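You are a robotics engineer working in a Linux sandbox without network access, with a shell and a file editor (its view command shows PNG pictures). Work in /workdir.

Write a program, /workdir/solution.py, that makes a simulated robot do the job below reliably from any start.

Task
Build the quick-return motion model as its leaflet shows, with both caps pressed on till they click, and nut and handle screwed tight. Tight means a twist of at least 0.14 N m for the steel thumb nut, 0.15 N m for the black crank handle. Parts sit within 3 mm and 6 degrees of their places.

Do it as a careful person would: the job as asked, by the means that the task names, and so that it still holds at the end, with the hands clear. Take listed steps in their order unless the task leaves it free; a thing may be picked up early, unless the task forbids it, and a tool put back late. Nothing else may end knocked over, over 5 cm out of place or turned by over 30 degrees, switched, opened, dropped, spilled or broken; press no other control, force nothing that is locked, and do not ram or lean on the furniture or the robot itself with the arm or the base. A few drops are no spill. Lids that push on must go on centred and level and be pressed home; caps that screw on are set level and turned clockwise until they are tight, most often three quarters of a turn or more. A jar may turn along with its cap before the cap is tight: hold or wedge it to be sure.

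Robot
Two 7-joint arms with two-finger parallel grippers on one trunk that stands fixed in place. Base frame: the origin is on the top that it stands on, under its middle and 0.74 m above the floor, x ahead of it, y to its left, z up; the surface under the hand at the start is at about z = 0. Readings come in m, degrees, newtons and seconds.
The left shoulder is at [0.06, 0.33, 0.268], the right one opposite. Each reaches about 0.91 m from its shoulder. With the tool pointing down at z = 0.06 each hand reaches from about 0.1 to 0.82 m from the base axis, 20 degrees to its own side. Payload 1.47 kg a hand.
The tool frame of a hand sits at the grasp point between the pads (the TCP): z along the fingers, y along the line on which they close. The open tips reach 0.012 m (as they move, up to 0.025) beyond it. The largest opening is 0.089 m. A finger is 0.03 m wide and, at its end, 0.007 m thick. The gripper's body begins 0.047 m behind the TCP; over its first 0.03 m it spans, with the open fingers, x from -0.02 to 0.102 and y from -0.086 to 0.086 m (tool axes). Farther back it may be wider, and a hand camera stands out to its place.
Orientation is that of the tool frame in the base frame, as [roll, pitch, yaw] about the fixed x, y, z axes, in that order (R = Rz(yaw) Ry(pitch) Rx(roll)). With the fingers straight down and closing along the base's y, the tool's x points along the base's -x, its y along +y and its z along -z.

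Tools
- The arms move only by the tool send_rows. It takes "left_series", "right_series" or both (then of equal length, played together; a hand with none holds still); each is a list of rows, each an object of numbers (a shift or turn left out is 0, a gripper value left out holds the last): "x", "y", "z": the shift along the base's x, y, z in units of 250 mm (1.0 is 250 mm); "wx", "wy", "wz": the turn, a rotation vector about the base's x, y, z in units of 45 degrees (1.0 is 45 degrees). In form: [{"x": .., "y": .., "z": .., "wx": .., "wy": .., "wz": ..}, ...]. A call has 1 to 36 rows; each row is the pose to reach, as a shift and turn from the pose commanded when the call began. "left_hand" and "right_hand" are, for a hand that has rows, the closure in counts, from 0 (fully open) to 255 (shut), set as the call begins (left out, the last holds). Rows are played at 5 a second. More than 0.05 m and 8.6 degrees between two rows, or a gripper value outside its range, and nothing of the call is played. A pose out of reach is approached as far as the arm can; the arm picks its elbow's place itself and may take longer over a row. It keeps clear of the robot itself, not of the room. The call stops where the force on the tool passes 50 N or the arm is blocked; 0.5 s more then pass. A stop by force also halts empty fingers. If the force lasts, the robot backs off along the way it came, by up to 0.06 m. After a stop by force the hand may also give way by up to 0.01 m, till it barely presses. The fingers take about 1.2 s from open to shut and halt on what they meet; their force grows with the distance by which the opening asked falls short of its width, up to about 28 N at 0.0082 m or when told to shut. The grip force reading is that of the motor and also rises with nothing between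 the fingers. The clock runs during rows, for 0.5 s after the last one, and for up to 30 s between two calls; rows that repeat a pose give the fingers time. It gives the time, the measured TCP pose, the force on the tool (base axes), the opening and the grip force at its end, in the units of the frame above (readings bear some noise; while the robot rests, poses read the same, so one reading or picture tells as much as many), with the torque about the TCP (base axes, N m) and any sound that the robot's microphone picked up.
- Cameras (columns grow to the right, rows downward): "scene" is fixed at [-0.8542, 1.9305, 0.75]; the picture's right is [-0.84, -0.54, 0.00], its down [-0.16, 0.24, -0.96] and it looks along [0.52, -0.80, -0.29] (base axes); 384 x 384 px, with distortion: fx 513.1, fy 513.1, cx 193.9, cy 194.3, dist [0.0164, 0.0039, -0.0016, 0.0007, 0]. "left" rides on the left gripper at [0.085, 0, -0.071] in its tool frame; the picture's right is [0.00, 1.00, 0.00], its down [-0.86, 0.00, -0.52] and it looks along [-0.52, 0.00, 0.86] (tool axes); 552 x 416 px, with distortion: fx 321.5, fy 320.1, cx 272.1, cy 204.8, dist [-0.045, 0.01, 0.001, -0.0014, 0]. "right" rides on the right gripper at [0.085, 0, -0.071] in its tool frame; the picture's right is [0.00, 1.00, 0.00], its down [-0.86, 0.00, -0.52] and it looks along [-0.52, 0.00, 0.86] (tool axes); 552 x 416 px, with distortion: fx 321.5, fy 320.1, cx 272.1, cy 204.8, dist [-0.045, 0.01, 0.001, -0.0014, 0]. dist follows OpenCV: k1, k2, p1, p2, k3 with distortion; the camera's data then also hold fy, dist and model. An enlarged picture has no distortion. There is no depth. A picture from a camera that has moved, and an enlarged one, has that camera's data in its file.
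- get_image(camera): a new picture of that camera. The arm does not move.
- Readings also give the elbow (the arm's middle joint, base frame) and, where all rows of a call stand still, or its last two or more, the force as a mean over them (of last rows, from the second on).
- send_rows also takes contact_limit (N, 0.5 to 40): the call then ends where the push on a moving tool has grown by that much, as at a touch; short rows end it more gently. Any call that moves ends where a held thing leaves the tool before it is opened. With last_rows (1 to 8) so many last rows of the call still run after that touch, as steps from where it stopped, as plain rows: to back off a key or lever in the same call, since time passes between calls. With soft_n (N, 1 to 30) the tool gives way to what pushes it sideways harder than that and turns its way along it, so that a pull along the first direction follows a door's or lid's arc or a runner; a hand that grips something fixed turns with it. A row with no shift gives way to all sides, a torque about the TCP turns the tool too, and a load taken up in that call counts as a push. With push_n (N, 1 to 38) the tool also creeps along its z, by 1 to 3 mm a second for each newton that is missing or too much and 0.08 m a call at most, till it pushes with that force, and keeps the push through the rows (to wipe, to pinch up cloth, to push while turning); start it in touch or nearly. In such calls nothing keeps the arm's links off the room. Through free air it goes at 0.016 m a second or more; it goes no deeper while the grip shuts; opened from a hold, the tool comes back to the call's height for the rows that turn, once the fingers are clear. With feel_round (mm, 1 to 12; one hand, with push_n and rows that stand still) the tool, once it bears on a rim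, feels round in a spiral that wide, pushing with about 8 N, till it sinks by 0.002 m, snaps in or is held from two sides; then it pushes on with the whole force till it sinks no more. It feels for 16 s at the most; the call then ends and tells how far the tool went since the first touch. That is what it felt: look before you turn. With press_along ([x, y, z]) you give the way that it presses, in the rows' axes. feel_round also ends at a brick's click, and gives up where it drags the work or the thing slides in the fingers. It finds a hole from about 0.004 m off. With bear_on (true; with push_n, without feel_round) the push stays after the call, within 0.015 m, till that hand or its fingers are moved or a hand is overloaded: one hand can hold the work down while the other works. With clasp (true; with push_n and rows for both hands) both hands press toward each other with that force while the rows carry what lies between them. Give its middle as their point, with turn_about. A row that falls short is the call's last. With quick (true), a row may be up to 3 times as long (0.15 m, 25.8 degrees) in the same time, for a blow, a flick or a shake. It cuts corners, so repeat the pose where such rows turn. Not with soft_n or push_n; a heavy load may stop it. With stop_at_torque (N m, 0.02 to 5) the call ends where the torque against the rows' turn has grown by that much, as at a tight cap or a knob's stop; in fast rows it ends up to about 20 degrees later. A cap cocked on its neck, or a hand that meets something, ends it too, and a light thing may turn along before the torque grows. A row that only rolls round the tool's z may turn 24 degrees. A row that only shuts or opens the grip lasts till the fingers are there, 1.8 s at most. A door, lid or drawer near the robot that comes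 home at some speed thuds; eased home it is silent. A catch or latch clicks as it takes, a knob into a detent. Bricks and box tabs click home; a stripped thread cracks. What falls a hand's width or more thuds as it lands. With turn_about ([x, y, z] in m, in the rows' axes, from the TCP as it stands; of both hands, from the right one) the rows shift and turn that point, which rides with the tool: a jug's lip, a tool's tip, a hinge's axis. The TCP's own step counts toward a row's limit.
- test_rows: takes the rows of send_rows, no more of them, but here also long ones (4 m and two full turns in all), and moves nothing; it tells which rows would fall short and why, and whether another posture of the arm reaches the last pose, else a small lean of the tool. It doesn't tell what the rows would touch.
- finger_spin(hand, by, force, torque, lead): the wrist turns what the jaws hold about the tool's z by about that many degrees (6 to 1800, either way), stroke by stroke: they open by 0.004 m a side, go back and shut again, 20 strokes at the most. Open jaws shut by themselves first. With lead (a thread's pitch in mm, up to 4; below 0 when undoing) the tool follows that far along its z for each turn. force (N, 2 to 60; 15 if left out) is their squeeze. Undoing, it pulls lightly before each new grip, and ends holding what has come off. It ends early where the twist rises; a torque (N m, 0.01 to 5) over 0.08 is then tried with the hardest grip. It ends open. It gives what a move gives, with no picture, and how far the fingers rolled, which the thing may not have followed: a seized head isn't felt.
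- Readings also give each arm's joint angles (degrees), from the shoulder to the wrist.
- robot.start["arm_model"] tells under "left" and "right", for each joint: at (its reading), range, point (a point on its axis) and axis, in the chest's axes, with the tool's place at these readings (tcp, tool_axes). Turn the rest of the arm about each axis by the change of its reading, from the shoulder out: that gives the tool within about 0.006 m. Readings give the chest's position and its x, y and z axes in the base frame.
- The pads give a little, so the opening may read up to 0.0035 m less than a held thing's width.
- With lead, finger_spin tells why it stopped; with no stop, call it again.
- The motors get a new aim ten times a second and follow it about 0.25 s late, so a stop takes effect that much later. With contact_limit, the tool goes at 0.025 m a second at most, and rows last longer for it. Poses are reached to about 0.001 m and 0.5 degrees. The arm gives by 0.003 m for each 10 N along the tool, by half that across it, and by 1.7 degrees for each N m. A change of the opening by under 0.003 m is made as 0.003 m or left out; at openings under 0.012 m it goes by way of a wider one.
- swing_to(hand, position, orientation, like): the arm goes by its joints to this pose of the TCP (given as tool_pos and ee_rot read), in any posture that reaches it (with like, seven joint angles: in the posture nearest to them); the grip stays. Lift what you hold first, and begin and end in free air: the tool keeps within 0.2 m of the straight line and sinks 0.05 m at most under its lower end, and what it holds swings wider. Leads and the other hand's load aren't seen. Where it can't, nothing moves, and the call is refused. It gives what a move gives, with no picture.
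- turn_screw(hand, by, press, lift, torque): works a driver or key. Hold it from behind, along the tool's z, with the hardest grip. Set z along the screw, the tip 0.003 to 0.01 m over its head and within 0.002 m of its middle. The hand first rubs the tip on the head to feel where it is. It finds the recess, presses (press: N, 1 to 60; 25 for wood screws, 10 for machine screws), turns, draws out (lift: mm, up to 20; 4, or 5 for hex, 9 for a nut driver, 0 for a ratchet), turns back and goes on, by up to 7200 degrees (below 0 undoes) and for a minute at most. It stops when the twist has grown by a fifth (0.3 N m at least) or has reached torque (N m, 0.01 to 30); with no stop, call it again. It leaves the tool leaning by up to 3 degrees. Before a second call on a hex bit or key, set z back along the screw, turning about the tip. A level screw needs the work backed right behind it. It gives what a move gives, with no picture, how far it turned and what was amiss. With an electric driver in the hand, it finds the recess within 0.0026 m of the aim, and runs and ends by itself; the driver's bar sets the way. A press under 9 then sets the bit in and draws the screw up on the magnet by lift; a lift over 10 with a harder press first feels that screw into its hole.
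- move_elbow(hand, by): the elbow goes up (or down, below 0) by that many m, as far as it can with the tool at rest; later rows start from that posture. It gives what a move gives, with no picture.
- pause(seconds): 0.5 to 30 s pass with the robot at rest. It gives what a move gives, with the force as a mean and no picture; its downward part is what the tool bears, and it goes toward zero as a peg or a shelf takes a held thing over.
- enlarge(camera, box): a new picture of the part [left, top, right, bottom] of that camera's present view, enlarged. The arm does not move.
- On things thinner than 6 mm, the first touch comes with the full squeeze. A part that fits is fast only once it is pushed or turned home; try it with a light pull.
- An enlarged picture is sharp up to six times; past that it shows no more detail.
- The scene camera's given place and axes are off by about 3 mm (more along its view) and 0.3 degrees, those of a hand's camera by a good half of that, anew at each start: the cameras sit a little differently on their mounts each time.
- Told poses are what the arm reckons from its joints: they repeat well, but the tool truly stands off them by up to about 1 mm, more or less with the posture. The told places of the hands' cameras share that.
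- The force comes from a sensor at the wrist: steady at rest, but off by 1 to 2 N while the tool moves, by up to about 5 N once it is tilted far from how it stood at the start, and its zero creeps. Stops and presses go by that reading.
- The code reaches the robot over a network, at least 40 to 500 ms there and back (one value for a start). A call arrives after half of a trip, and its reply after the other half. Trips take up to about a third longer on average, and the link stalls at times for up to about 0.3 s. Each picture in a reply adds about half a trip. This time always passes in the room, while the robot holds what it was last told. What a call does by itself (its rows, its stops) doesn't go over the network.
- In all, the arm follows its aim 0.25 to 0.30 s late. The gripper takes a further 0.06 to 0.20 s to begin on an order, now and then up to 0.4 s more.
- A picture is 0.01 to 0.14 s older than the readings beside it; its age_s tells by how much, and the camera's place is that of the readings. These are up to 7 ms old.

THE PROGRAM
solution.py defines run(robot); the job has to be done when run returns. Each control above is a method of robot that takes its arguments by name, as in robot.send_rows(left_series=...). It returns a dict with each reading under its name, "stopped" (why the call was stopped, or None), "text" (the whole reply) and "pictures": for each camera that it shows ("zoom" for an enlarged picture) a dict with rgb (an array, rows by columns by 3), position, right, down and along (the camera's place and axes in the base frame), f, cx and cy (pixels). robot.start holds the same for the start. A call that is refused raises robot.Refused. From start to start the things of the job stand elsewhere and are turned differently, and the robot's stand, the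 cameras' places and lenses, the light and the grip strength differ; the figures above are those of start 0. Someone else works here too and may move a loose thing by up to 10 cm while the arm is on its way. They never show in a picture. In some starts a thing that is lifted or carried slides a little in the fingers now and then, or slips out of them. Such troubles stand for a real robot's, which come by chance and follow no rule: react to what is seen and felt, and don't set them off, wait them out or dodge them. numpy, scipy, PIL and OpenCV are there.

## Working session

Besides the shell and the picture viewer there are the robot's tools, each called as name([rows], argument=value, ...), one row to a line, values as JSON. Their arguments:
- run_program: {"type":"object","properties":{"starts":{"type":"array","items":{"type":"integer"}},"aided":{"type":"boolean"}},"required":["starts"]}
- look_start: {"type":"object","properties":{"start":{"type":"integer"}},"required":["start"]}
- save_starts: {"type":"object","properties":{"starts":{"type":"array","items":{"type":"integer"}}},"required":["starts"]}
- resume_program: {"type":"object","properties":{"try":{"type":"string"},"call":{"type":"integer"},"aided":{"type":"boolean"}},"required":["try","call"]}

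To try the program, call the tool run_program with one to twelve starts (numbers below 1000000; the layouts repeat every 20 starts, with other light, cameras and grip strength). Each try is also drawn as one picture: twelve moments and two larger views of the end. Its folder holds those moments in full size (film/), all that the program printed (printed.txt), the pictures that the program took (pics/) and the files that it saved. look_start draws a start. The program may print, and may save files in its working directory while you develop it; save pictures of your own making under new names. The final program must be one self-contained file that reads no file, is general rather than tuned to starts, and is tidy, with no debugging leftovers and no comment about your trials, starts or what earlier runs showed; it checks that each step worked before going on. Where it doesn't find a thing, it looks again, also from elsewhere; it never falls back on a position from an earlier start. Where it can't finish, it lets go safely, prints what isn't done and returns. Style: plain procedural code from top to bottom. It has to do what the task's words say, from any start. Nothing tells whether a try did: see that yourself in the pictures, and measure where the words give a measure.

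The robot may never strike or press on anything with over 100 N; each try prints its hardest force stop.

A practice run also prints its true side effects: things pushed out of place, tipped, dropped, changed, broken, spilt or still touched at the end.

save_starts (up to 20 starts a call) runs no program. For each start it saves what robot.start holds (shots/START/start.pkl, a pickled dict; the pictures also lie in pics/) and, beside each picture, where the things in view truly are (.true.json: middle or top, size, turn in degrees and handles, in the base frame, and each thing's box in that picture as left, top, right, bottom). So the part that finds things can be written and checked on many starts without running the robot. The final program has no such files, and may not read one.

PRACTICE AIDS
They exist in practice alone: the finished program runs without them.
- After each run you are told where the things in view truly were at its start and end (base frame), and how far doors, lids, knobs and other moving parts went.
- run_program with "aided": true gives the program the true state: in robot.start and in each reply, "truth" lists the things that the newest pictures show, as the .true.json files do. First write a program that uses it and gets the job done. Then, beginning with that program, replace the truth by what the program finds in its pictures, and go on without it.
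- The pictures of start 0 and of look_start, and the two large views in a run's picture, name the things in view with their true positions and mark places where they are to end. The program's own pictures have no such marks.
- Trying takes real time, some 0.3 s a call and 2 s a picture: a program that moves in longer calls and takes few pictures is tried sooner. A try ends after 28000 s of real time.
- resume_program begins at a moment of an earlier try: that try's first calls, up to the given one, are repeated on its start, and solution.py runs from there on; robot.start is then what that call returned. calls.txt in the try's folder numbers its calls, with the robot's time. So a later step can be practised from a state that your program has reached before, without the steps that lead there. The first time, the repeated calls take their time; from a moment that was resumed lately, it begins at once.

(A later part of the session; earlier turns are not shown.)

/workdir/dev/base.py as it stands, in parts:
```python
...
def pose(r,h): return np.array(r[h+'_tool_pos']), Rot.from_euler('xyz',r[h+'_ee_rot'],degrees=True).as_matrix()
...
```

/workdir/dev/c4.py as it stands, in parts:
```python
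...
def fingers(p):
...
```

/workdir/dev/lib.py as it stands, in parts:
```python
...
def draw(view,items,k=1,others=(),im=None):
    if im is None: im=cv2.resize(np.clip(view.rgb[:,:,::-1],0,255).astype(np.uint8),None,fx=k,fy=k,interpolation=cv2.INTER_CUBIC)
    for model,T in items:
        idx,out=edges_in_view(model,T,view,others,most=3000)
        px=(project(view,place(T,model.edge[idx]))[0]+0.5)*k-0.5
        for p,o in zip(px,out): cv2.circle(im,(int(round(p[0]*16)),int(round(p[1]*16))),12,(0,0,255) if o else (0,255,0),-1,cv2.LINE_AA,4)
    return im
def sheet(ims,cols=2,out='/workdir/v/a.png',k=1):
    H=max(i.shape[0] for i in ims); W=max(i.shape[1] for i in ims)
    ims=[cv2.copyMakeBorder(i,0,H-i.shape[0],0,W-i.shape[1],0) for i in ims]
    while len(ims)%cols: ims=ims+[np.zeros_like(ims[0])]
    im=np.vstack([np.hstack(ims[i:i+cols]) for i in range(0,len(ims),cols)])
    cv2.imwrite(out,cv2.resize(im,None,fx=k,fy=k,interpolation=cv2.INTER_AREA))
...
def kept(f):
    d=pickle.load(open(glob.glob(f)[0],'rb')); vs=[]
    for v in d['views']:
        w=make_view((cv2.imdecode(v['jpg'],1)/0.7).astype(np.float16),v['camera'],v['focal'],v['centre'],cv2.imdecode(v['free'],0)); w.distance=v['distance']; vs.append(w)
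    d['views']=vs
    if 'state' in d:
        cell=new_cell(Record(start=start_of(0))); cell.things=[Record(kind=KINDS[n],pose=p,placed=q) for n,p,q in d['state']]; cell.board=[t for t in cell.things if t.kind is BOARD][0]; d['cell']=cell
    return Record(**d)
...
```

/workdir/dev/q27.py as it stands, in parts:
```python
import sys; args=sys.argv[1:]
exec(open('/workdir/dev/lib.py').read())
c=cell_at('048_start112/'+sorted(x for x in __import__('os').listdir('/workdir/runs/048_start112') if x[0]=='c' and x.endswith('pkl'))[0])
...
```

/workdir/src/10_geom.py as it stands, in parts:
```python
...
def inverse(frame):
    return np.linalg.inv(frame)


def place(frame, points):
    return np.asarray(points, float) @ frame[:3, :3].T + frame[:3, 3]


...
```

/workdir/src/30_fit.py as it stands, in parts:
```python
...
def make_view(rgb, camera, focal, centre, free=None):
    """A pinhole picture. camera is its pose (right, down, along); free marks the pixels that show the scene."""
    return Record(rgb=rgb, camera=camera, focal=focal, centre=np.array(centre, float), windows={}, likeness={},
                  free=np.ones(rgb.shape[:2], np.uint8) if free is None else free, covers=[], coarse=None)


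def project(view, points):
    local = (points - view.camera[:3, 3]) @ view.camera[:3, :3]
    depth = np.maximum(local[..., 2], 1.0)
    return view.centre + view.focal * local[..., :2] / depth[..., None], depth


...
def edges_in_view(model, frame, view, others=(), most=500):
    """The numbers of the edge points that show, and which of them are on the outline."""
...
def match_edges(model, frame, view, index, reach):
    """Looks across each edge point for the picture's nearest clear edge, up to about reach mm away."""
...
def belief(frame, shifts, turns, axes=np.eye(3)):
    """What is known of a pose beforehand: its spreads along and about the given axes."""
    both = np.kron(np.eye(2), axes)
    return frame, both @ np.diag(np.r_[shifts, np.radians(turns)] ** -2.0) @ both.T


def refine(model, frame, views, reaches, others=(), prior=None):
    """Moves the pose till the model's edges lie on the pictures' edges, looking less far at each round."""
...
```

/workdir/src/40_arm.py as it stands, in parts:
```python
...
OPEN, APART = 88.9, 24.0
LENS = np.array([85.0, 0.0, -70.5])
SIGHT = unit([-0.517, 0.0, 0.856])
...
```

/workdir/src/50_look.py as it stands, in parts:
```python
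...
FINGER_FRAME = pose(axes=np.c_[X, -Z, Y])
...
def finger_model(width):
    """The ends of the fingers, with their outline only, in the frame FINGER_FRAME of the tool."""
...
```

```bash
cd /workdir && ls runs/050_start121/ | grep "^s0[3-6]" | tr '\n' ' '; cat dev/show.py; python3 dev/show.py 050_start121 s0384 s0399 s0557 s0563
```

```text
s0314_insp_slotted_arm.jpg s0326_load_slotted_arm.jpg s0332_seat.jpg s0335_load_slotted_arm.jpg s0348_seated_slotted_arm.jpg s0352_insp_slide_block.jpg s0362_load_slide_block.jpg s0366_seat.jpg s0368_load_slide_block.jpg s0377_seated_slide_block.jpg s0384_insp_guide_rail.jpg s0399_insp_guide_rail.jpg s0416_insp_guide_rail.jpg s0431_insp_guide_rail.jpg s0448_insp_guide_rail.jpg s0463_insp_guide_rail.jpg s0481_insp_guide_rail.jpg s0496_insp_guide_rail.jpg s0513_insp_guide_rail.jpg s0528_insp_guide_rail.jpg s0545_insp_guide_rail.jpg s0557_load_guide_rail.jpg s0563_seat.jpg s0566_load_guide_rail.jpg s0581_seated_guide_rail.jpg s0599_insp_guide_rail.jpg import sys,cv2,numpy as np,glob
# show.py run pattern... : stacks overlays
fs=[f for p in sys.argv[2:] for f in sorted(glob.glob(glob.glob('/workdir/runs/%s*'%sys.argv[1])[0]+'/'+p+'*') if '/' in p else sorted(glob.glob(glob.glob('/workdir/runs/%s'%sys.argv[1])[0]+'/s*'+p+'*.jpg')))]
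ims=[cv2.imread(f) for f in fs]; rows=[[]]; W=1300
for f,i in zip(fs,ims):
    if i.shape[1]>W: i=cv2.resize(i,None,fx=W/i.shape[1],fy=W/i.shape[1],interpolation=cv2.INTER_AREA)
    cv2.putText(i,f.split('/')[-1][:22],(4,16),0,0.5,(255,0,255),1)
    if sum(j.shape[1] for j in rows[-1])+i.shape[1]>W: rows.append([])
    rows[-1].append(i)
out=[]
for r in rows:
    H=max(i.shape[0] for i in r); r=np.hstack([cv2.copyMakeBorder(i,0,H-i.shape[0],0,0,0) for i in r]); out.append(cv2.copyMakeBorder(r,0,0,0,W-r.shape[1],0))
cv2.imwrite('/workdir/v/a.png',np.vstack(out)); print(len(fs),np.vstack(out).shape)Traceback (most recent call last):
  File "/workdir/dev/show.py", line 12, in <module>
    H=max(i.shape[0] for i in r); r=np.hstack([cv2.copyMakeBorder(i,0,H-i.shape[0],0,0,0) for i in r]); out.append(cv2.copyMakeBorder(r,0,0,0,W-r.shape[1],0))
ValueError: max() iterable argument is empty
```

View /workdir/v/a.png

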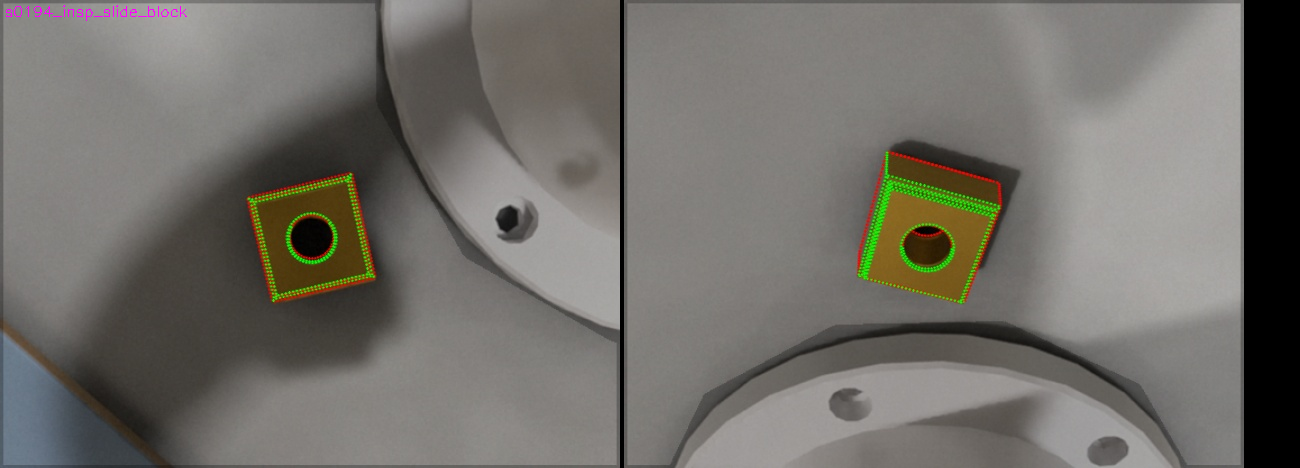

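```bash
cd /workdir && python3 dev/show.py 050_start121 0384 0431 0557 0563; head -60 runs/050_start121/log.txt | grep -v "adjust True" | cut -c1-170
```

```text
4 (3543, 1300, 3)
  70   82  inspect link False [ 226.  -342.3   22.1] s0.11 err [1.  3.7 1.1] tilt 5/0 cpu 1.1
  73   87    REFUSED swing_to it found no way there; nothing moved
  74   90    REFUSED swing_to it found no way there; nothing moved
  74   90   TRAVEL FAILED right [ 360.8 -351.4  174. ] -> [ 223.5 -294.7  115.2] lean 21 yaw -94
  74   90   TRAVEL FAILED right [ 360.8 -351.4  174. ] -> [ 217.  -388.   115.2] lean 21 yaw 86
  76   94  inspect link False [ 220.2 -341.6    2.6] s0.13 err [ -4.8   4.4 -18.4] tilt 0/0 cpu 2.0
  88  106  inspect link False [516.6 115.1  12. ] s0.00 err [291.6 461.1  -9. ] tilt 0/0 cpu 1.1
  93  111  inspect link False [516.8  85.3  12. ] s0.01 err [291.8 431.3  -9. ] tilt 0/0 cpu 1.8
  97  118  inspect link False [382.9 163.7  19. ] s0.03 err [157.9 509.7  -2. ] tilt 0/0 cpu 1.5
 102  123  inspect link False [516.5 134.3  12. ] s0.00 err [291.5 480.3  -9. ] tilt 0/0 cpu 1.9
 135  152  inspect link False [ 223.8 -342.5   18.6] s0.17 err [-1.2  3.5 -2.4] tilt 3/0 cpu 1.6
 140  159  inspect link False [398.1  46.1  12.9] s0.09 err [173.1 392.1  -8.1] tilt 0/0 cpu 1.6
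 144  165  inspect link False [395.6  91.5  13.2] s0.13 err [170.6 437.5  -7.8] tilt 0/0 cpu 2.0
 218  222  inspect link False [ 484.2 -308.5    2.3] s0.06 err [259.2  37.5 -18.7] tilt 0/0 cpu 1.9
 223  230  inspect link False [ 234.2 -343.3   13.3] s0.07 err [ 9.2  2.7 -7.7] tilt 0/0 cpu 0.8
 223  230  LOCATE False
 223  230 stock True cpu 117 board [279.9  52.5   0.2] -86.9 leaf [533.1  42. ] [array([0.3, 1.3, 1.5]), array([ 1.9,  0.1, -3.4])]
 223  230 STEP crank wheel 0
 229  238  inspect crank wheel True [206.7 368.8  27. ] s0.60 err [ 0.7 -0.2 -0. ] tilt 0/0 cpu 1.6
 229  238  plan left cost 4.02 open +18 pitch 30 lean 30 yaw 82 at [ 7.2  0.  16.4] cpu 4.3
 235  255   advance left 0.6 F [-0.4  0.   0.7] off [0.67, -0.17]
 236  257  grip True w 24.0/24.0
 239  261   load e0.72 d [0.03, -0.11, 0.14] [ 0.1  0.1 -0.1] err [ 0.2  0.3 -0.6] tilt 0/0 cpu 0.3
 243  266   seat True board e0.63 d[ 1.5  1.1 -0.4] cpu 0.1
 245  268   load e0.75 d [-0.01, 0.01, 0.02] [-0. -0. -0.] err [ 0.2  0.1 -0.3] tilt 0/1 cpu 0.3
 247  276    . send_rows {'contact_limit': 5} | row 23 (left hand): TOUCH {} at [332.2  86.4  58.2] F [-0.4, 0.4, 2.0] M [0.0, -0.14, 0.01] w 24.0 rot [180.0, 30.4, 3.3] 
 247  276   advance left 2.2 F [-0.4  0.4  2. ] off [0.4, 0.21]
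 247  276   slide_on True short 0 height 0.2 goal z 58.0 err [-0.1  0.2 -0.2] tilt 0/1
 254  283   true_pose e0.72 d [0.2 0.2 0.1] [-0.1 -0.3 -0.1] err [ 0.1  0.4 -0.1] tilt 0/0 arm [0]
 254  283  seated True e0.39 d [ 0.1  0.1 -0. ] truth vs seat err [-0.1  0.2 -0.2] tilt 0/0
 254  283 STEP timing pin 0
 258  290  inspect timing pin True [359.2 286.9  25.3] s0.75 err [ 0.2 -0.1 -0.7] tilt 0/0 cpu 1.3
 258  290  plan left cost 0.77 open +18 pitch 0 lean 0 yaw -16 at [ 0.   0.  18.5] cpu 1.3
 264  301   advance left -0.3 F [0.  0.4 0.8] off [0.02, 0.3]
 265  303  grip True w 15.6/16.0
 268  307   load e0.75 d [-0.38, 0.07, -0.42] [-0.6  0.1 -0. ] err [ 0.7 -0.1  0.5] tilt 1/1 cpu 0.2
 272  311   seat True board e0.54 d[ 0.2 -0.3 -0.1] wheel e0.69 d[ 0.2 -0.2  0.1] cpu 0.2
 274  313   load e0.65 d [0.0, -0.09, 0.01] [0.3 0.  0. ] err [0.5 0.1 0.4] tilt 0/0 cpu 0.1
 276  319   advance left 0.2 F [-0.1  0.6  1.5] off [0.26, -0.08]
 276  319   slide_on True short 3 height -1.8 goal z 51.0 err [ 0.1  0.2 -0.8] tilt 0/0
 283  326   true_pose e0.81 d [-0.1  0.4 -0.2] [-0.3 -0.2  0.1] err [-0.1 -0.4 -1. ] tilt 0/0 arm [0]
 283  326  seated True e0.29 d [-0.1  0.4 -0. ] truth vs seat err [ 0.1 -0.8 -0.8] tilt 0/0
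 283  326 STEP slotted arm 0
 293  332  inspect slotted arm True [457.4 437.5  19.2] s0.67 err [ 0.4  0.5 -0.8] tilt 0/0 cpu 3.3
 293  332  plan left cost 1.32 open +18 pitch 0 lean 0 yaw -28 at [100.    0.    1.5] cpu 0.3
 300  346   advance left 0.4 F [-0.1  0.2  0.8] off [-0.1, -0.41]
 301  347  grip True w 34.8/35.0
 302  350    . send_rows {} | row 9 (left hand): the held thing left the tool {} at [455.3 438.2  59.2] F [-0.6, -0.1, 0.5] M [0.01, -0.09, 0.0] w 2.4 rot [-179.9, -0.3, 
 304  353  CLEAR_AFTER_SLIP None
 314  358  inspect slotted arm True [456.9 436.9  19.7] s0.64 err [ 0.9 -0.1 -0.3] tilt 0/0 cpu 4.2
 314  358  plan left cost 1.32 open +18 pitch 0 lean 0 yaw -28 at [100.    0.    1.5] cpu 0.2
 321  372   advance left 0.9 F [-0.1  0.1  1.1] off [-0.67, 0.2]
 322  374  grip True w 34.8/35.0
 326  378   load e0.65 d [-0.05, -0.01, 0.01] [-0.  -0.1 -0.1] err [ 1.3 -0.2  0.4] tilt 0/0 cpu 0.3
```

View /workdir/v/a.png

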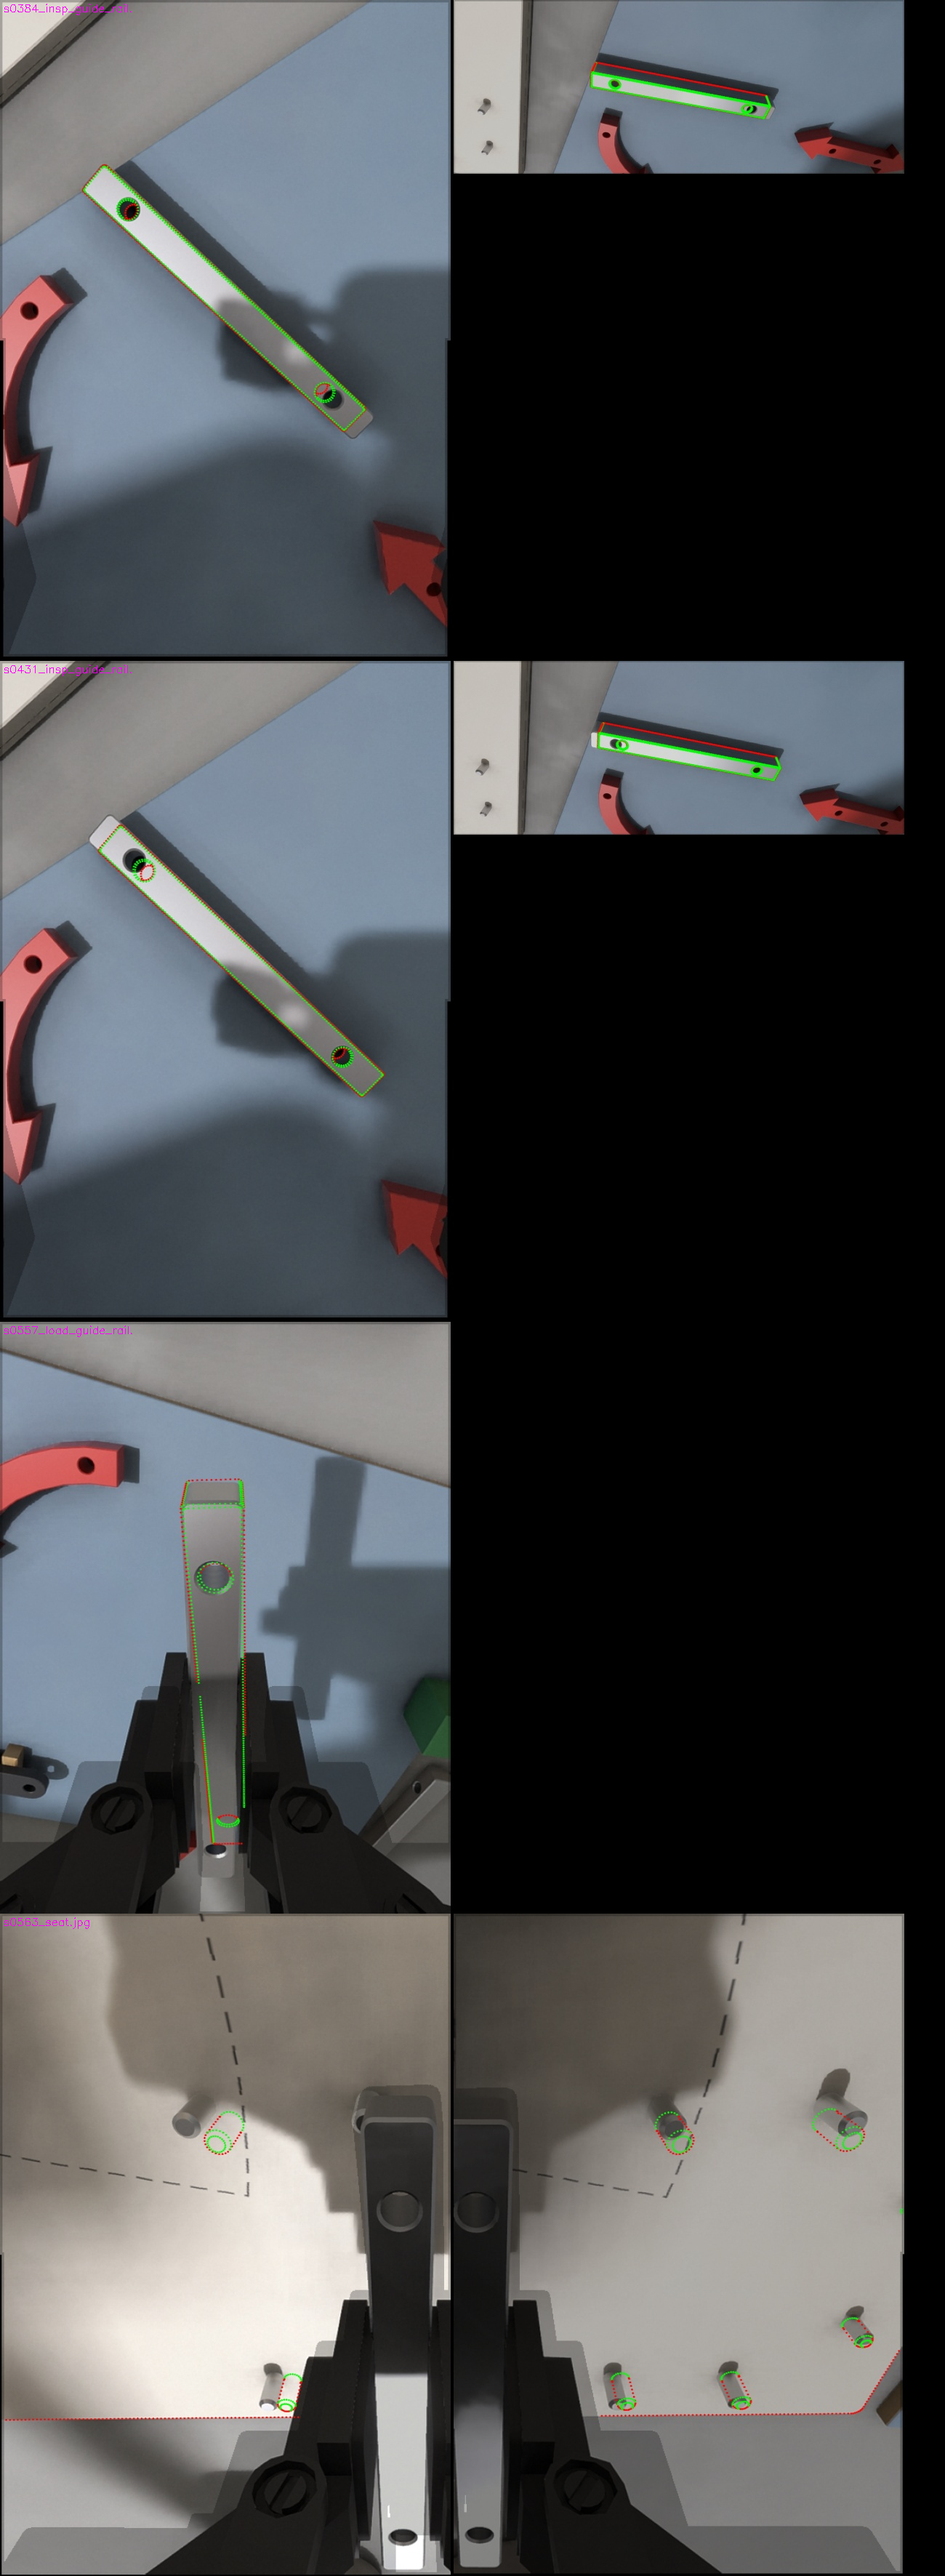

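```bash
cd /workdir && cat src/50_look.py; grep -h "stock" runs/04[68]_*/log.txt runs/050_*/log.txt | sed 's/.*leaf//' | cut -c1-120; ls runs/050_start121/pics | head -20
```

```text
# ---------------------------------------------------------------- taking pictures

PICTURE = np.array([552.0, 416.0])
FINGER_FRAME = pose(axes=np.c_[X, -Z, Y])


def camera_of(hand, tool):
    """The pose of the hand's camera when the tool has the given pose."""
    return tool @ hand.mount


@functools.cache
def finger_model(width):
    """The ends of the fingers, with their outline only, in the frame FINGER_FRAME of the tool."""
    bodies, tip = [], finger_tip(width)
    for side in (1, -1):
        for breadth, short, radius, inner, outer in ((29.4, 1.45, 2.8, 0, 1.93), (32, 0.3, 4, 1.93, 6.83)):
            low, high = sorted(side * (width / 2 + depth) for depth in (inner, outer))
            bodies.append(solid(rectangle(breadth, 40, radius), [(0, low), (0, high)], "black", (0, 20 + short - tip)))
    model = shape(bodies, 1.0)
    model.length[model.edge[:, 1] > 24 - tip] = 0
    model.crease[:] = False
    return model


def blank_out(view, points, grow):
    """Marks the outline of a convex thing as not showing the scene."""
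    pixels, depth = project(view, points)
    if (depth > 20).sum() > 2:
        hull = cv2.convexHull(np.clip(pixels[depth > 20], -2e4, 2e4).astype(np.int32))
        cv2.fillConvexPoly(view.free, hull, 0)
        cv2.polylines(view.free, [hull], True, 0, int(2 * grow * view.focal / np.median(depth[depth > 20])) + 1)


def blank_out_robot(cell, hand, view):
    """Marks what the arms, the hands and the mast hide."""
    ring = np.c_[arc((0, 0), 1, 0, 330, 12), np.zeros(12)]
    for box in hand_boxes(round(hand.width))[:8]:
        blank_out(view, place(hand.tool, box_corners(box)), 1.0)
    if hand.load is not None:
        for body in hand.load.kind.model.bodies:
            rings = [np.c_[body.at + body.corners + grow * body.mitre, np.full(len(body.corners), z)]
                     for grow, z in body.profile]
            blank_out(view, place(hand.tool @ hand.in_hand, np.vstack(rings)), 1.5)
    for arm in cell.hands:
        foot = arm.points[0] * (1, 1, 0)
        blank_out(view, np.vstack([foot + 64 * ring] + [foot + 55 * ring + z * Z for z in range(10, 280, 30)]), 1)
    other = other_hand(cell, hand)
    for box in hand_boxes(round(other.width)):
        blank_out(view, place(other.tool, box_corners(box)), 4)
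    blank_out(view, box_corners(np.array([(-110, -52, 0), (70, 52, 130)], float)), 1)


def enlargement(cell, hand, low, high):
    picture = cell.robot.enlarge(camera=hand.name, box=[*map(float, low), *map(float, high)])["pictures"]["zoom"]
    return make_view(picture["rgb"], camera_of(hand, hand.tool), picture["f"], (picture["cx"], picture["cy"]))


def whole_view(hand, tool):
    return make_view(np.zeros((416, 552), np.uint8), camera_of(hand, tool), hand.focal, hand.centre)


def joined(tiles):
    """Enlargements of one camera's view as one picture, with their exposures matched."""
    first, extent = tiles[0], np.round(tiles[0].centre - tiles[-1].centre).astype(int) + tiles[0].rgb.shape[1::-1]
    total, weight = np.zeros((*extent[::-1], 3), np.float32), np.zeros(extent[::-1], np.float32)
    for tile in tiles:
        ratio = first.focal / tile.focal
        shift = np.c_[ratio * np.eye(2), first.centre - ratio * tile.centre]
        fade = cv2.distanceTransform(np.pad(np.ones(tile.rgb.shape[:2], np.uint8), 1), cv2.DIST_L1, 3)[1:-1, 1:-1]
        rgb = cv2.warpAffine(tile.rgb.astype(np.float32), shift, extent.tolist(), flags=cv2.INTER_CUBIC,
                             borderMode=cv2.BORDER_REPLICATE)
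        fade = cv2.warpAffine(np.minimum(fade, 20), shift, extent.tolist())
        both = (fade > 2) & (weight > 2)
        if both.any():
            rgb *= np.median(total[both][:, 1] / weight[both] / (rgb[both][:, 1] + 0.5))
        total += rgb * fade[..., None]
        weight += fade
    rgb = total / np.maximum(weight, 1e-3)[..., None]
    return make_view(rgb * 128 / np.median(rgb[..., 1]), first.camera, first.focal, first.centre, np.uint8(weight > 0))


def photograph(cell, hand, points, margin, detail):
    """A picture of the points and a margin round them, with at least so many pixels to the millimetre."""
    pixels, depth = project(whole_view(hand, hand.tool), points)
    rim = margin * hand.focal / depth[:, None]
    low, high = np.clip((pixels - rim).min(0), 0, PICTURE - 20), np.clip((pixels + rim).max(0), 20, PICTURE)
    share = np.clip(min(((high - low) / PICTURE).max(), hand.focal / depth.mean() / detail), 1 / 6, 1)
    size, lap = PICTURE * share, 24 * share
    counts = np.maximum(np.ceil((high - low - lap) / (size - lap) - 0.12), 1).astype(int)
    span = np.minimum(counts * (size - lap) + lap, PICTURE)
    low = np.clip((low + high - span) / 2, 0, PICTURE - span)
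    spots = [np.linspace(first, first + extent, count) for first, extent, count in zip(low, span - size, counts)]
    view = joined([enlargement(cell, hand, corner, corner + size) for corner in np.array(list(itertools.product(*spots)))])
    view.rgb, view.distance = np.float16(view.rgb / hand.tint), depth.mean()
    view.free = cv2.erode(view.free, np.ones((7, 7)), borderValue=0)
    return view


def look(cell, hand, points, margin, detail):
    """A picture of points on the table."""
    view = photograph(cell, hand, points, margin, detail)
    blank_out_robot(cell, hand, view)
    return view


def calibrate(hand, view):
    """Learns from a picture of the table and the open fingers how the camera sits and what tint it has."""
    fingers, nominal = finger_model(OPEN), hand.mount
    own = make_view(view.rgb, nominal, view.focal, view.centre, view.free)
    seen = refine(fingers, FINGER_FRAME, [own], (6, 4, 2, 1), prior=belief(FINGER_FRAME, (5, 5, 5), (0.1, 0.1, 0.1)))
    seen = refine(fingers, seen, [own], (0.5, 0.3, 0.2), prior=belief(FINGER_FRAME, (3, 3, 3), (0.5, 0.5, 0.5)))
    hand.mount = FINGER_FRAME @ inverse(seen) @ nominal
    colours = view.rgb[:len(view.rgb) * 3 // 5:8, ::8].reshape(-1, 3).astype(float) + 5
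    warmth = colours[:, 0] / colours[:, 2]
    grey = colours[(warmth > np.percentile(warmth, 55)) & (warmth < np.percentile(warmth, 90))]
    hand.tint = np.median(grey / grey[:, 1:2], axis=0) / (1.02, 1.0, 0.97)
    view.rgb, view.camera, hand.calibrated = np.float16(view.rgb / hand.tint), camera_of(hand, hand.tool), True


 [535.5  30.5] [array([-0.4,  0.2, -1.1]), array([-1.2,  1.3,  1.6])]
 [532.   10.4] [array([ 1.7, -0.5, -1.7]), array([-2.3,  0.2, -0. ])]
 [533.   61.7] [array([-0.8, -0.2,  1.3]), array([-1.8,  0.8,  0.3])]
 [537.  -37.3] [array([-2.1, -0.9,  0.1]), array([ 0.9, -0.1,  1.3])]
 [524.9 -71.8] [array([ 1.3, -0.5, -1.8]), array([-0.1,  1. , -1.3])]
 [ 532.  -188.5] [array([-2.7, -0.7,  1.7]), array([-1.3,  0.6, -0.2])]
 [ 533.1 -201.5] [array([ 1.9,  1.7, -1.9]), array([-0.6, -0.7, -2.2])]
 [ 532.1 -140.3] [array([-2.4, -0.7,  0.8]), array([-0.4, -0.9,  0.5])]
 [532.1  39.3] [array([ 0.9, -0.6,  1.1]), array([-1. , -0.6,  1.5])]
 [534.  -37.4] [array([ 1.1,  1.3, -1.4]), array([ 0.1, -0.5, -1.9])]
 [ 517.9 -142.8] [array([-3.9, -1.3,  4.2]), array([-0.1,  1.8,  0.4])]
 [532.1 205.1] [array([ 1. ,  0.1, -1.7]), array([-0.9, -0.9,  0.8])]
 [532.  -38.7] [array([ 1. , -1.2,  1.1]), array([ 0. ,  1.7, -2.2])]
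 [536.8 -53.7] [array([-1.8,  0.5,  0.6]), array([-0.2,  0.7, -0.1])]
 [530.  -91.1] [array([ 3. , -2.3,  0.5]), array([-0.2, -0.7,  1.7])]
 [ 532.  -139.7] [array([ 1.9,  0.1, -1.5]), array([ 0.2, -1. , -2.9])]
 [528.4  24.1] [array([-1.1,  0.5,  0.2]), array([-0.5,  0.3,  0.9])]
 [533.  -89.6] [array([ 1.9, -0.7, -0.8]), array([0.6, 0.5, 0.7])]
 [535.5 -72.5] [array([0.2, 0.4, 0.1]), array([ 0.4, -0.4,  0.6])]
 [532. -32.] [array([-1.2, -0.3,  1. ]), array([-0.5, -0.9,  4.3])]
 [533.1  42. ] [array([0.3, 1.3, 1.5]), array([ 1.9,  0.1, -3.4])]
 [532.   10.1] [array([-1. , -0.6,  2.3]), array([ 0.1, -1.8, -2. ])]
 [ 532. -188.] [array([ 0.7, -0.4, -0.5]), array([-0.5,  0.3,  1.6])]
 [535.  205.5] [array([-2.2, -0.6,  1.4]), array([ 0.6, -1.5, -2.2])]
000_left.json
000_left.png
000_right.json
000_right.png
000_scene.json
000_scene.png
004_zoom.json
004_zoom.png
005_zoom.json
005_zoom.png
006_zoom.json
006_zoom.png
007_zoom.json
007_zoom.png
008_zoom.json
008_zoom.png
009_zoom.json
009_zoom.png
012_zoom.json
012_zoom.png
```

```bash
cd /workdir && sed -n 1,70p src/30_fit.py; sed -n 93,120p src/30_fit.py; cat dev/cal.py | head -40
```

```text
# ---------------------------------------------------------------- fitting shapes to pictures

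TO_OPPONENT = np.array([[0.3, 0.45, 0.25], [0.8, -0.8, 0.0], [0.4, 0.4, -0.8]], np.float32)
MOST_WEIGHT = 20.0  # errors along an edge go together, so a picture counts as no more than this many measurements


def make_view(rgb, camera, focal, centre, free=None):
    """A pinhole picture. camera is its pose (right, down, along); free marks the pixels that show the scene."""
    return Record(rgb=rgb, camera=camera, focal=focal, centre=np.array(centre, float), windows={}, likeness={},
                  free=np.ones(rgb.shape[:2], np.uint8) if free is None else free, covers=[], coarse=None)


def project(view, points):
    local = (points - view.camera[:3, 3]) @ view.camera[:3, :3]
    depth = np.maximum(local[..., 2], 1.0)
    return view.centre + view.focal * local[..., :2] / depth[..., None], depth


def sample(image, pixels):
    grid = pixels.astype(np.float32)
    if grid.ndim == 2:
        return sample(image, grid[:, None])[:, 0]
    return cv2.remap(image, grid, None, cv2.INTER_LINEAR, borderMode=cv2.BORDER_CONSTANT, borderValue=0)


def slopes(rgb, level):
    """Gradients of brightness and two colour differences, and the brightness, on a picture halved level times."""
    image = rgb.astype(np.float32) @ TO_OPPONENT.T
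    for _ in range(level):
        image = cv2.pyrDown(image)
    image = cv2.GaussianBlur(image, (0, 0), 0.8 if level == 0 else 0.5)
    return cv2.Scharr(image, -1, 1, 0) / 32, cv2.Scharr(image, -1, 0, 1) / 32, cv2.GaussianBlur(image[..., 0], (0, 0), 2.0)


def slopes_at(view, level, grid):
    """The slopes at a grid of pixels. They are worked out for a window round it, which is kept for the next call."""
    size = np.array(view.rgb.shape[1::-1]) >> level
    low, high = np.clip(grid.min((0, 1)) - 8, 0, size - 2), np.clip(grid.max((0, 1)) + 8, 2, size)
    window = view.windows.get(level)
    if window is None or (low < window.low).any() or (high > window.high).any():
        low, high = np.clip([low - 24, high + 24], 0, size).astype(int)
        (left, top), (right, bottom) = low << level, high << level
        window = view.windows[level] = Record(low=low, high=high, maps=slopes(view.rgb[top:bottom, left:right], level))
    return [sample(image, grid - window.low) for image in window.maps]


def hidden(model, points, eye):
    """Which points of the model's own frame lie behind the model as seen from the eye."""
    sight = unit(eye - points)
    limits = (model.bounds[:, None] - points) / np.where(np.abs(sight) < 1e-6, 1e-6, sight)
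    enter, leave = np.maximum(limits.min(0).max(1), 0.4), limits.max(0).min(1)
    found = enter < leave
    reach = enter[found, None] + (leave - enter)[found, None] * np.linspace(0.03, 0.98, 20) ** 1.5
    found[found] = inside(model.bodies, points[found, None] + sight[found, None] * reach[..., None], -0.1).any(1)
    return found


def visible(model, frame, view, points, others):
    """Which points of the model's frame show in the view, past the model itself and the other things."""
    world = place(frame, points)
    pixels = project(view, world)[0]
    shown = sample(view.free, pixels) > 0 if len(points) else np.zeros(0, bool)
    for cover, where in [(model, frame), *view.covers, *others]:
        back = inverse(where)
        shown[shown] = ~hidden(cover, place(back, world[shown]), place(back, view.camera[:3, 3]))
    return shown


    span = max(reach * scale / 2 ** level, 2.0)
    offsets = np.arange(-np.ceil(span) - 1, np.ceil(span) + 1.1, 1.0)
    grid = pixels[:, None] / 2 ** level + offsets[:, None] * across[:, None]
    gx, gy, bright = slopes_at(view, level, grid)
    normal, tangent = across.astype(np.float32)[:, None, None], along.astype(np.float32)[:, None, None]
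    crossing = np.linalg.norm(gx * normal[..., 0] + gy * normal[..., 1], axis=2)
    running = np.linalg.norm(gx * tangent[..., 0] + gy * tangent[..., 1], axis=2)
    floor = 1.2 + 0.012 * bright[:, [len(offsets) // 2]]
    clear = np.maximum(crossing - 1.5 * running - 0.3 * floor, 0)
    clear = clear / (clear + floor)
    peak = (crossing[:, 1:-1] >= crossing[:, :-2]) & (crossing[:, 1:-1] > crossing[:, 2:])
    merit = peak * clear[:, 1:-1] * np.exp(-0.5 * (offsets[1:-1] / (0.7 * span)) ** 2)
    rows, best = np.arange(len(index)), merit.argmax(1) + 1
    left, mid, right = crossing[rows, best - 1], crossing[rows, best], crossing[rows, best + 1]
    fine = np.clip(0.5 * (left - right) / np.minimum(left - 2 * mid + right, -1e-6), -0.5, 0.5)
    sight = (pixels - view.centre) / view.focal
    direction = np.c_[across, -(across * sight).sum(1)] @ view.camera[:3, :3].T
    return Record(points=points, pixels=pixels, direction=direction, clear=clear[rows, best] * (merit.max(1) > 0),
                  miss=(offsets[best] + fine) * 2 ** level * depth / view.focal, scale=scale,
                  length=model.length[index] * np.linalg.norm(run, axis=1) * depth / view.focal * 10)


def belief(frame, shifts, turns, axes=np.eye(3)):
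    """What is known of a pose beforehand: its spreads along and about the given axes."""
    both = np.kron(np.eye(2), axes)
    return frame, both @ np.diag(np.r_[shifts, np.radians(turns)] ** -2.0) @ both.T


import json,glob,sys
for f in ['10_geom','30_fit']: exec(open(f'/workdir/src/{f}.py').read())
def load(png):
    j=json.load(open(png[:-4]+'.json')); rgb=cv2.imread(png)[:,:,::-1].copy()
    R=Rotation.from_matrix(np.array([j['right'],j['down'],j['along']]).T).as_matrix()
    return make_view(rgb,pose(np.array(j['position'])*1000,R),j['f'],(j['cx'],j['cy']))
def draw(view,items,k=2,others=()):
    im=cv2.resize(view.rgb[:,:,::-1],None,fx=k,fy=k,interpolation=cv2.INTER_CUBIC)
    for model,T in items:
        idx,out=edges_in_view(model,T,view,others,most=3000)
        px=(project(view,place(T,model.edge[idx]))[0]+0.5)*k-0.5
        for p,o in zip(px,out): cv2.circle(im,(int(round(p[0]*16)),int(round(p[1]*16))),14,(0,0,255) if o else (0,255,0),-1,cv2.LINE_AA,4)
    return im
def back(view,px,z):
    d=view.camera[:3,:3]@np.r_[(np.array(px,float)-view.centre)/view.focal,1]; c=view.camera[:3,3]
    return c+d*(z-c[2])/d[2]
def Zs(run): return sorted(glob.glob(f'/workdir/runs/{run}/pics/*zoom.png'))
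```

```bash
cd /workdir && cat > dev/q29.py <<'EOF'
import sys; args=sys.argv[1:]
exec(open('/workdir/dev/lib.py').read())
import os
run=args[0]
NOM=pose(LENS, np.c_[Y, np.cross(SIGHT, Y), SIGHT])
f=glob.glob('/workdir/runs/%s/k*survey.pkl'%run)[0]
d=kept(f); fingers=finger_model(OPEN); ims=[]
for i,v in enumerate(d.views):
    own=make_view(v.rgb,NOM,v.focal,v.centre)
    s1=refine(fingers, FINGER_FRAME, [own], (6, 4, 2, 1), prior=belief(FINGER_FRAME, (5, 5, 5), (0.1, 0.1, 0.1)))
    seen=refine(fingers, s1, [own], (0.5, 0.3, 0.2), prior=belief(FINGER_FRAME, (3, 3, 3), (0.5, 0.5, 0.5)))
    m=FINGER_FRAME@inverse(seen)@NOM
    idx,_=edges_in_view(fingers,seen,own); mm=match_edges(fingers,seen,own,idx,0.3); w=mm.length*mm.clear
    print(i,v.camera[:3,3].round(),'f %.0f'%v.focal,m[:3,3]-LENS,Rotation.from_matrix(m[:3,:3]@NOM[:3,:3].T).as_rotvec(degrees=True),'met %.2f'%((w*np.exp(-.5*(mm.miss/0.1)**2)).sum()/mm.length.sum()))
    if len(args)>1 and str(i) in args[1:]:
        px=project(own,place(seen,fingers.edge[fingers.length>0]))[0]
        for side in (px[:,0]<v.centre[0],px[:,0]>v.centre[0]):
            lo=np.maximum(px[side].min(0)-25,0).astype(int); hi=(px[side].max(0)+25).astype(int)
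            c=make_view(np.clip(v.rgb[lo[1]:hi[1],lo[0]:hi[0]].astype(float),0,255)**0.6*255**0.4,NOM,v.focal,v.centre-lo)
            ims.append(draw(c,[(fingers,seen)],2))
if ims: sheet(ims,2)
EOF
python3 dev/q29.py 050_start121 0 2; python3 dev/q29.py 050_start118
```

```text
0 [ 380. -330.  424.] f 885 [ 1.9   0.12 -3.39] [ 0.02 -0.06 -0.13] met 0.30
1 [380. 329. 419.] f 884 [0.32 1.25 1.47] [-0.05 -0.03 -0.  ] met 0.80
2 [ 380. -111.  424.] f 893 [-1.86  2.28  0.93] [-0.03 -0.02 -0.17] met 0.78
3 [382. 109. 418.] f 881 [0.31 1.22 1.49] [-0.06 -0.03 -0.01] met 0.84
4 [380. 452. 419.] f 881 [0.32 1.22 1.48] [-0.07 -0.03 -0.01] met 0.82
5 [ 290. -377.  424.] f 895 [-1.84  2.37  0.95] [-0.   -0.03 -0.13] met 0.86
6 [289. 482. 419.] f 882 [0.3  1.2  1.47] [-0.07 -0.02 -0.02] met 0.84
7 [ 290. -137.  424.] f 893 [-1.85  2.31  0.92] [-0.03 -0.02 -0.15] met 0.74
8 [291. 241. 419.] f 883 [0.32 1.22 1.46] [-0.06 -0.03 -0.02] met 0.78
0 [ 382. -329.  416.] f 884 [-0.45 -0.91  4.27] [ 0.07  0.03 -0.01] met 0.87
1 [379. 330. 419.] f 885 [-1.18 -0.28  1.02] [-0.01  0.    0.01] met 0.82
2 [ 382. -109.  416.] f 877 [-0.43 -0.86  4.26] [0.08 0.02 0.  ] met 0.83
3 [380. 109. 418.] f 881 [-1.2  -0.29  1.03] [-0.  0.  0.] met 0.83
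4 [ 382. -465.  416.] f 876 [-0.43 -0.88  4.23] [0.09 0.03 0.  ] met 0.84
5 [ 292. -495.  416.] f 877 [-0.43 -0.85  4.23] [0.1  0.03 0.  ] met 0.82
6 [290. 364. 418.] f 880 [-1.19 -0.28  1.02] [-0.    0.    0.01] met 0.82
7 [ 292. -255.  415.] f 874 [-0.41 -0.92  4.28] [ 0.07  0.02 -0.01] met 0.81
8 [289. 124. 418.] f 881 [-1.2  -0.31  1.04] [-0.  0.  0.] met 0.84
```

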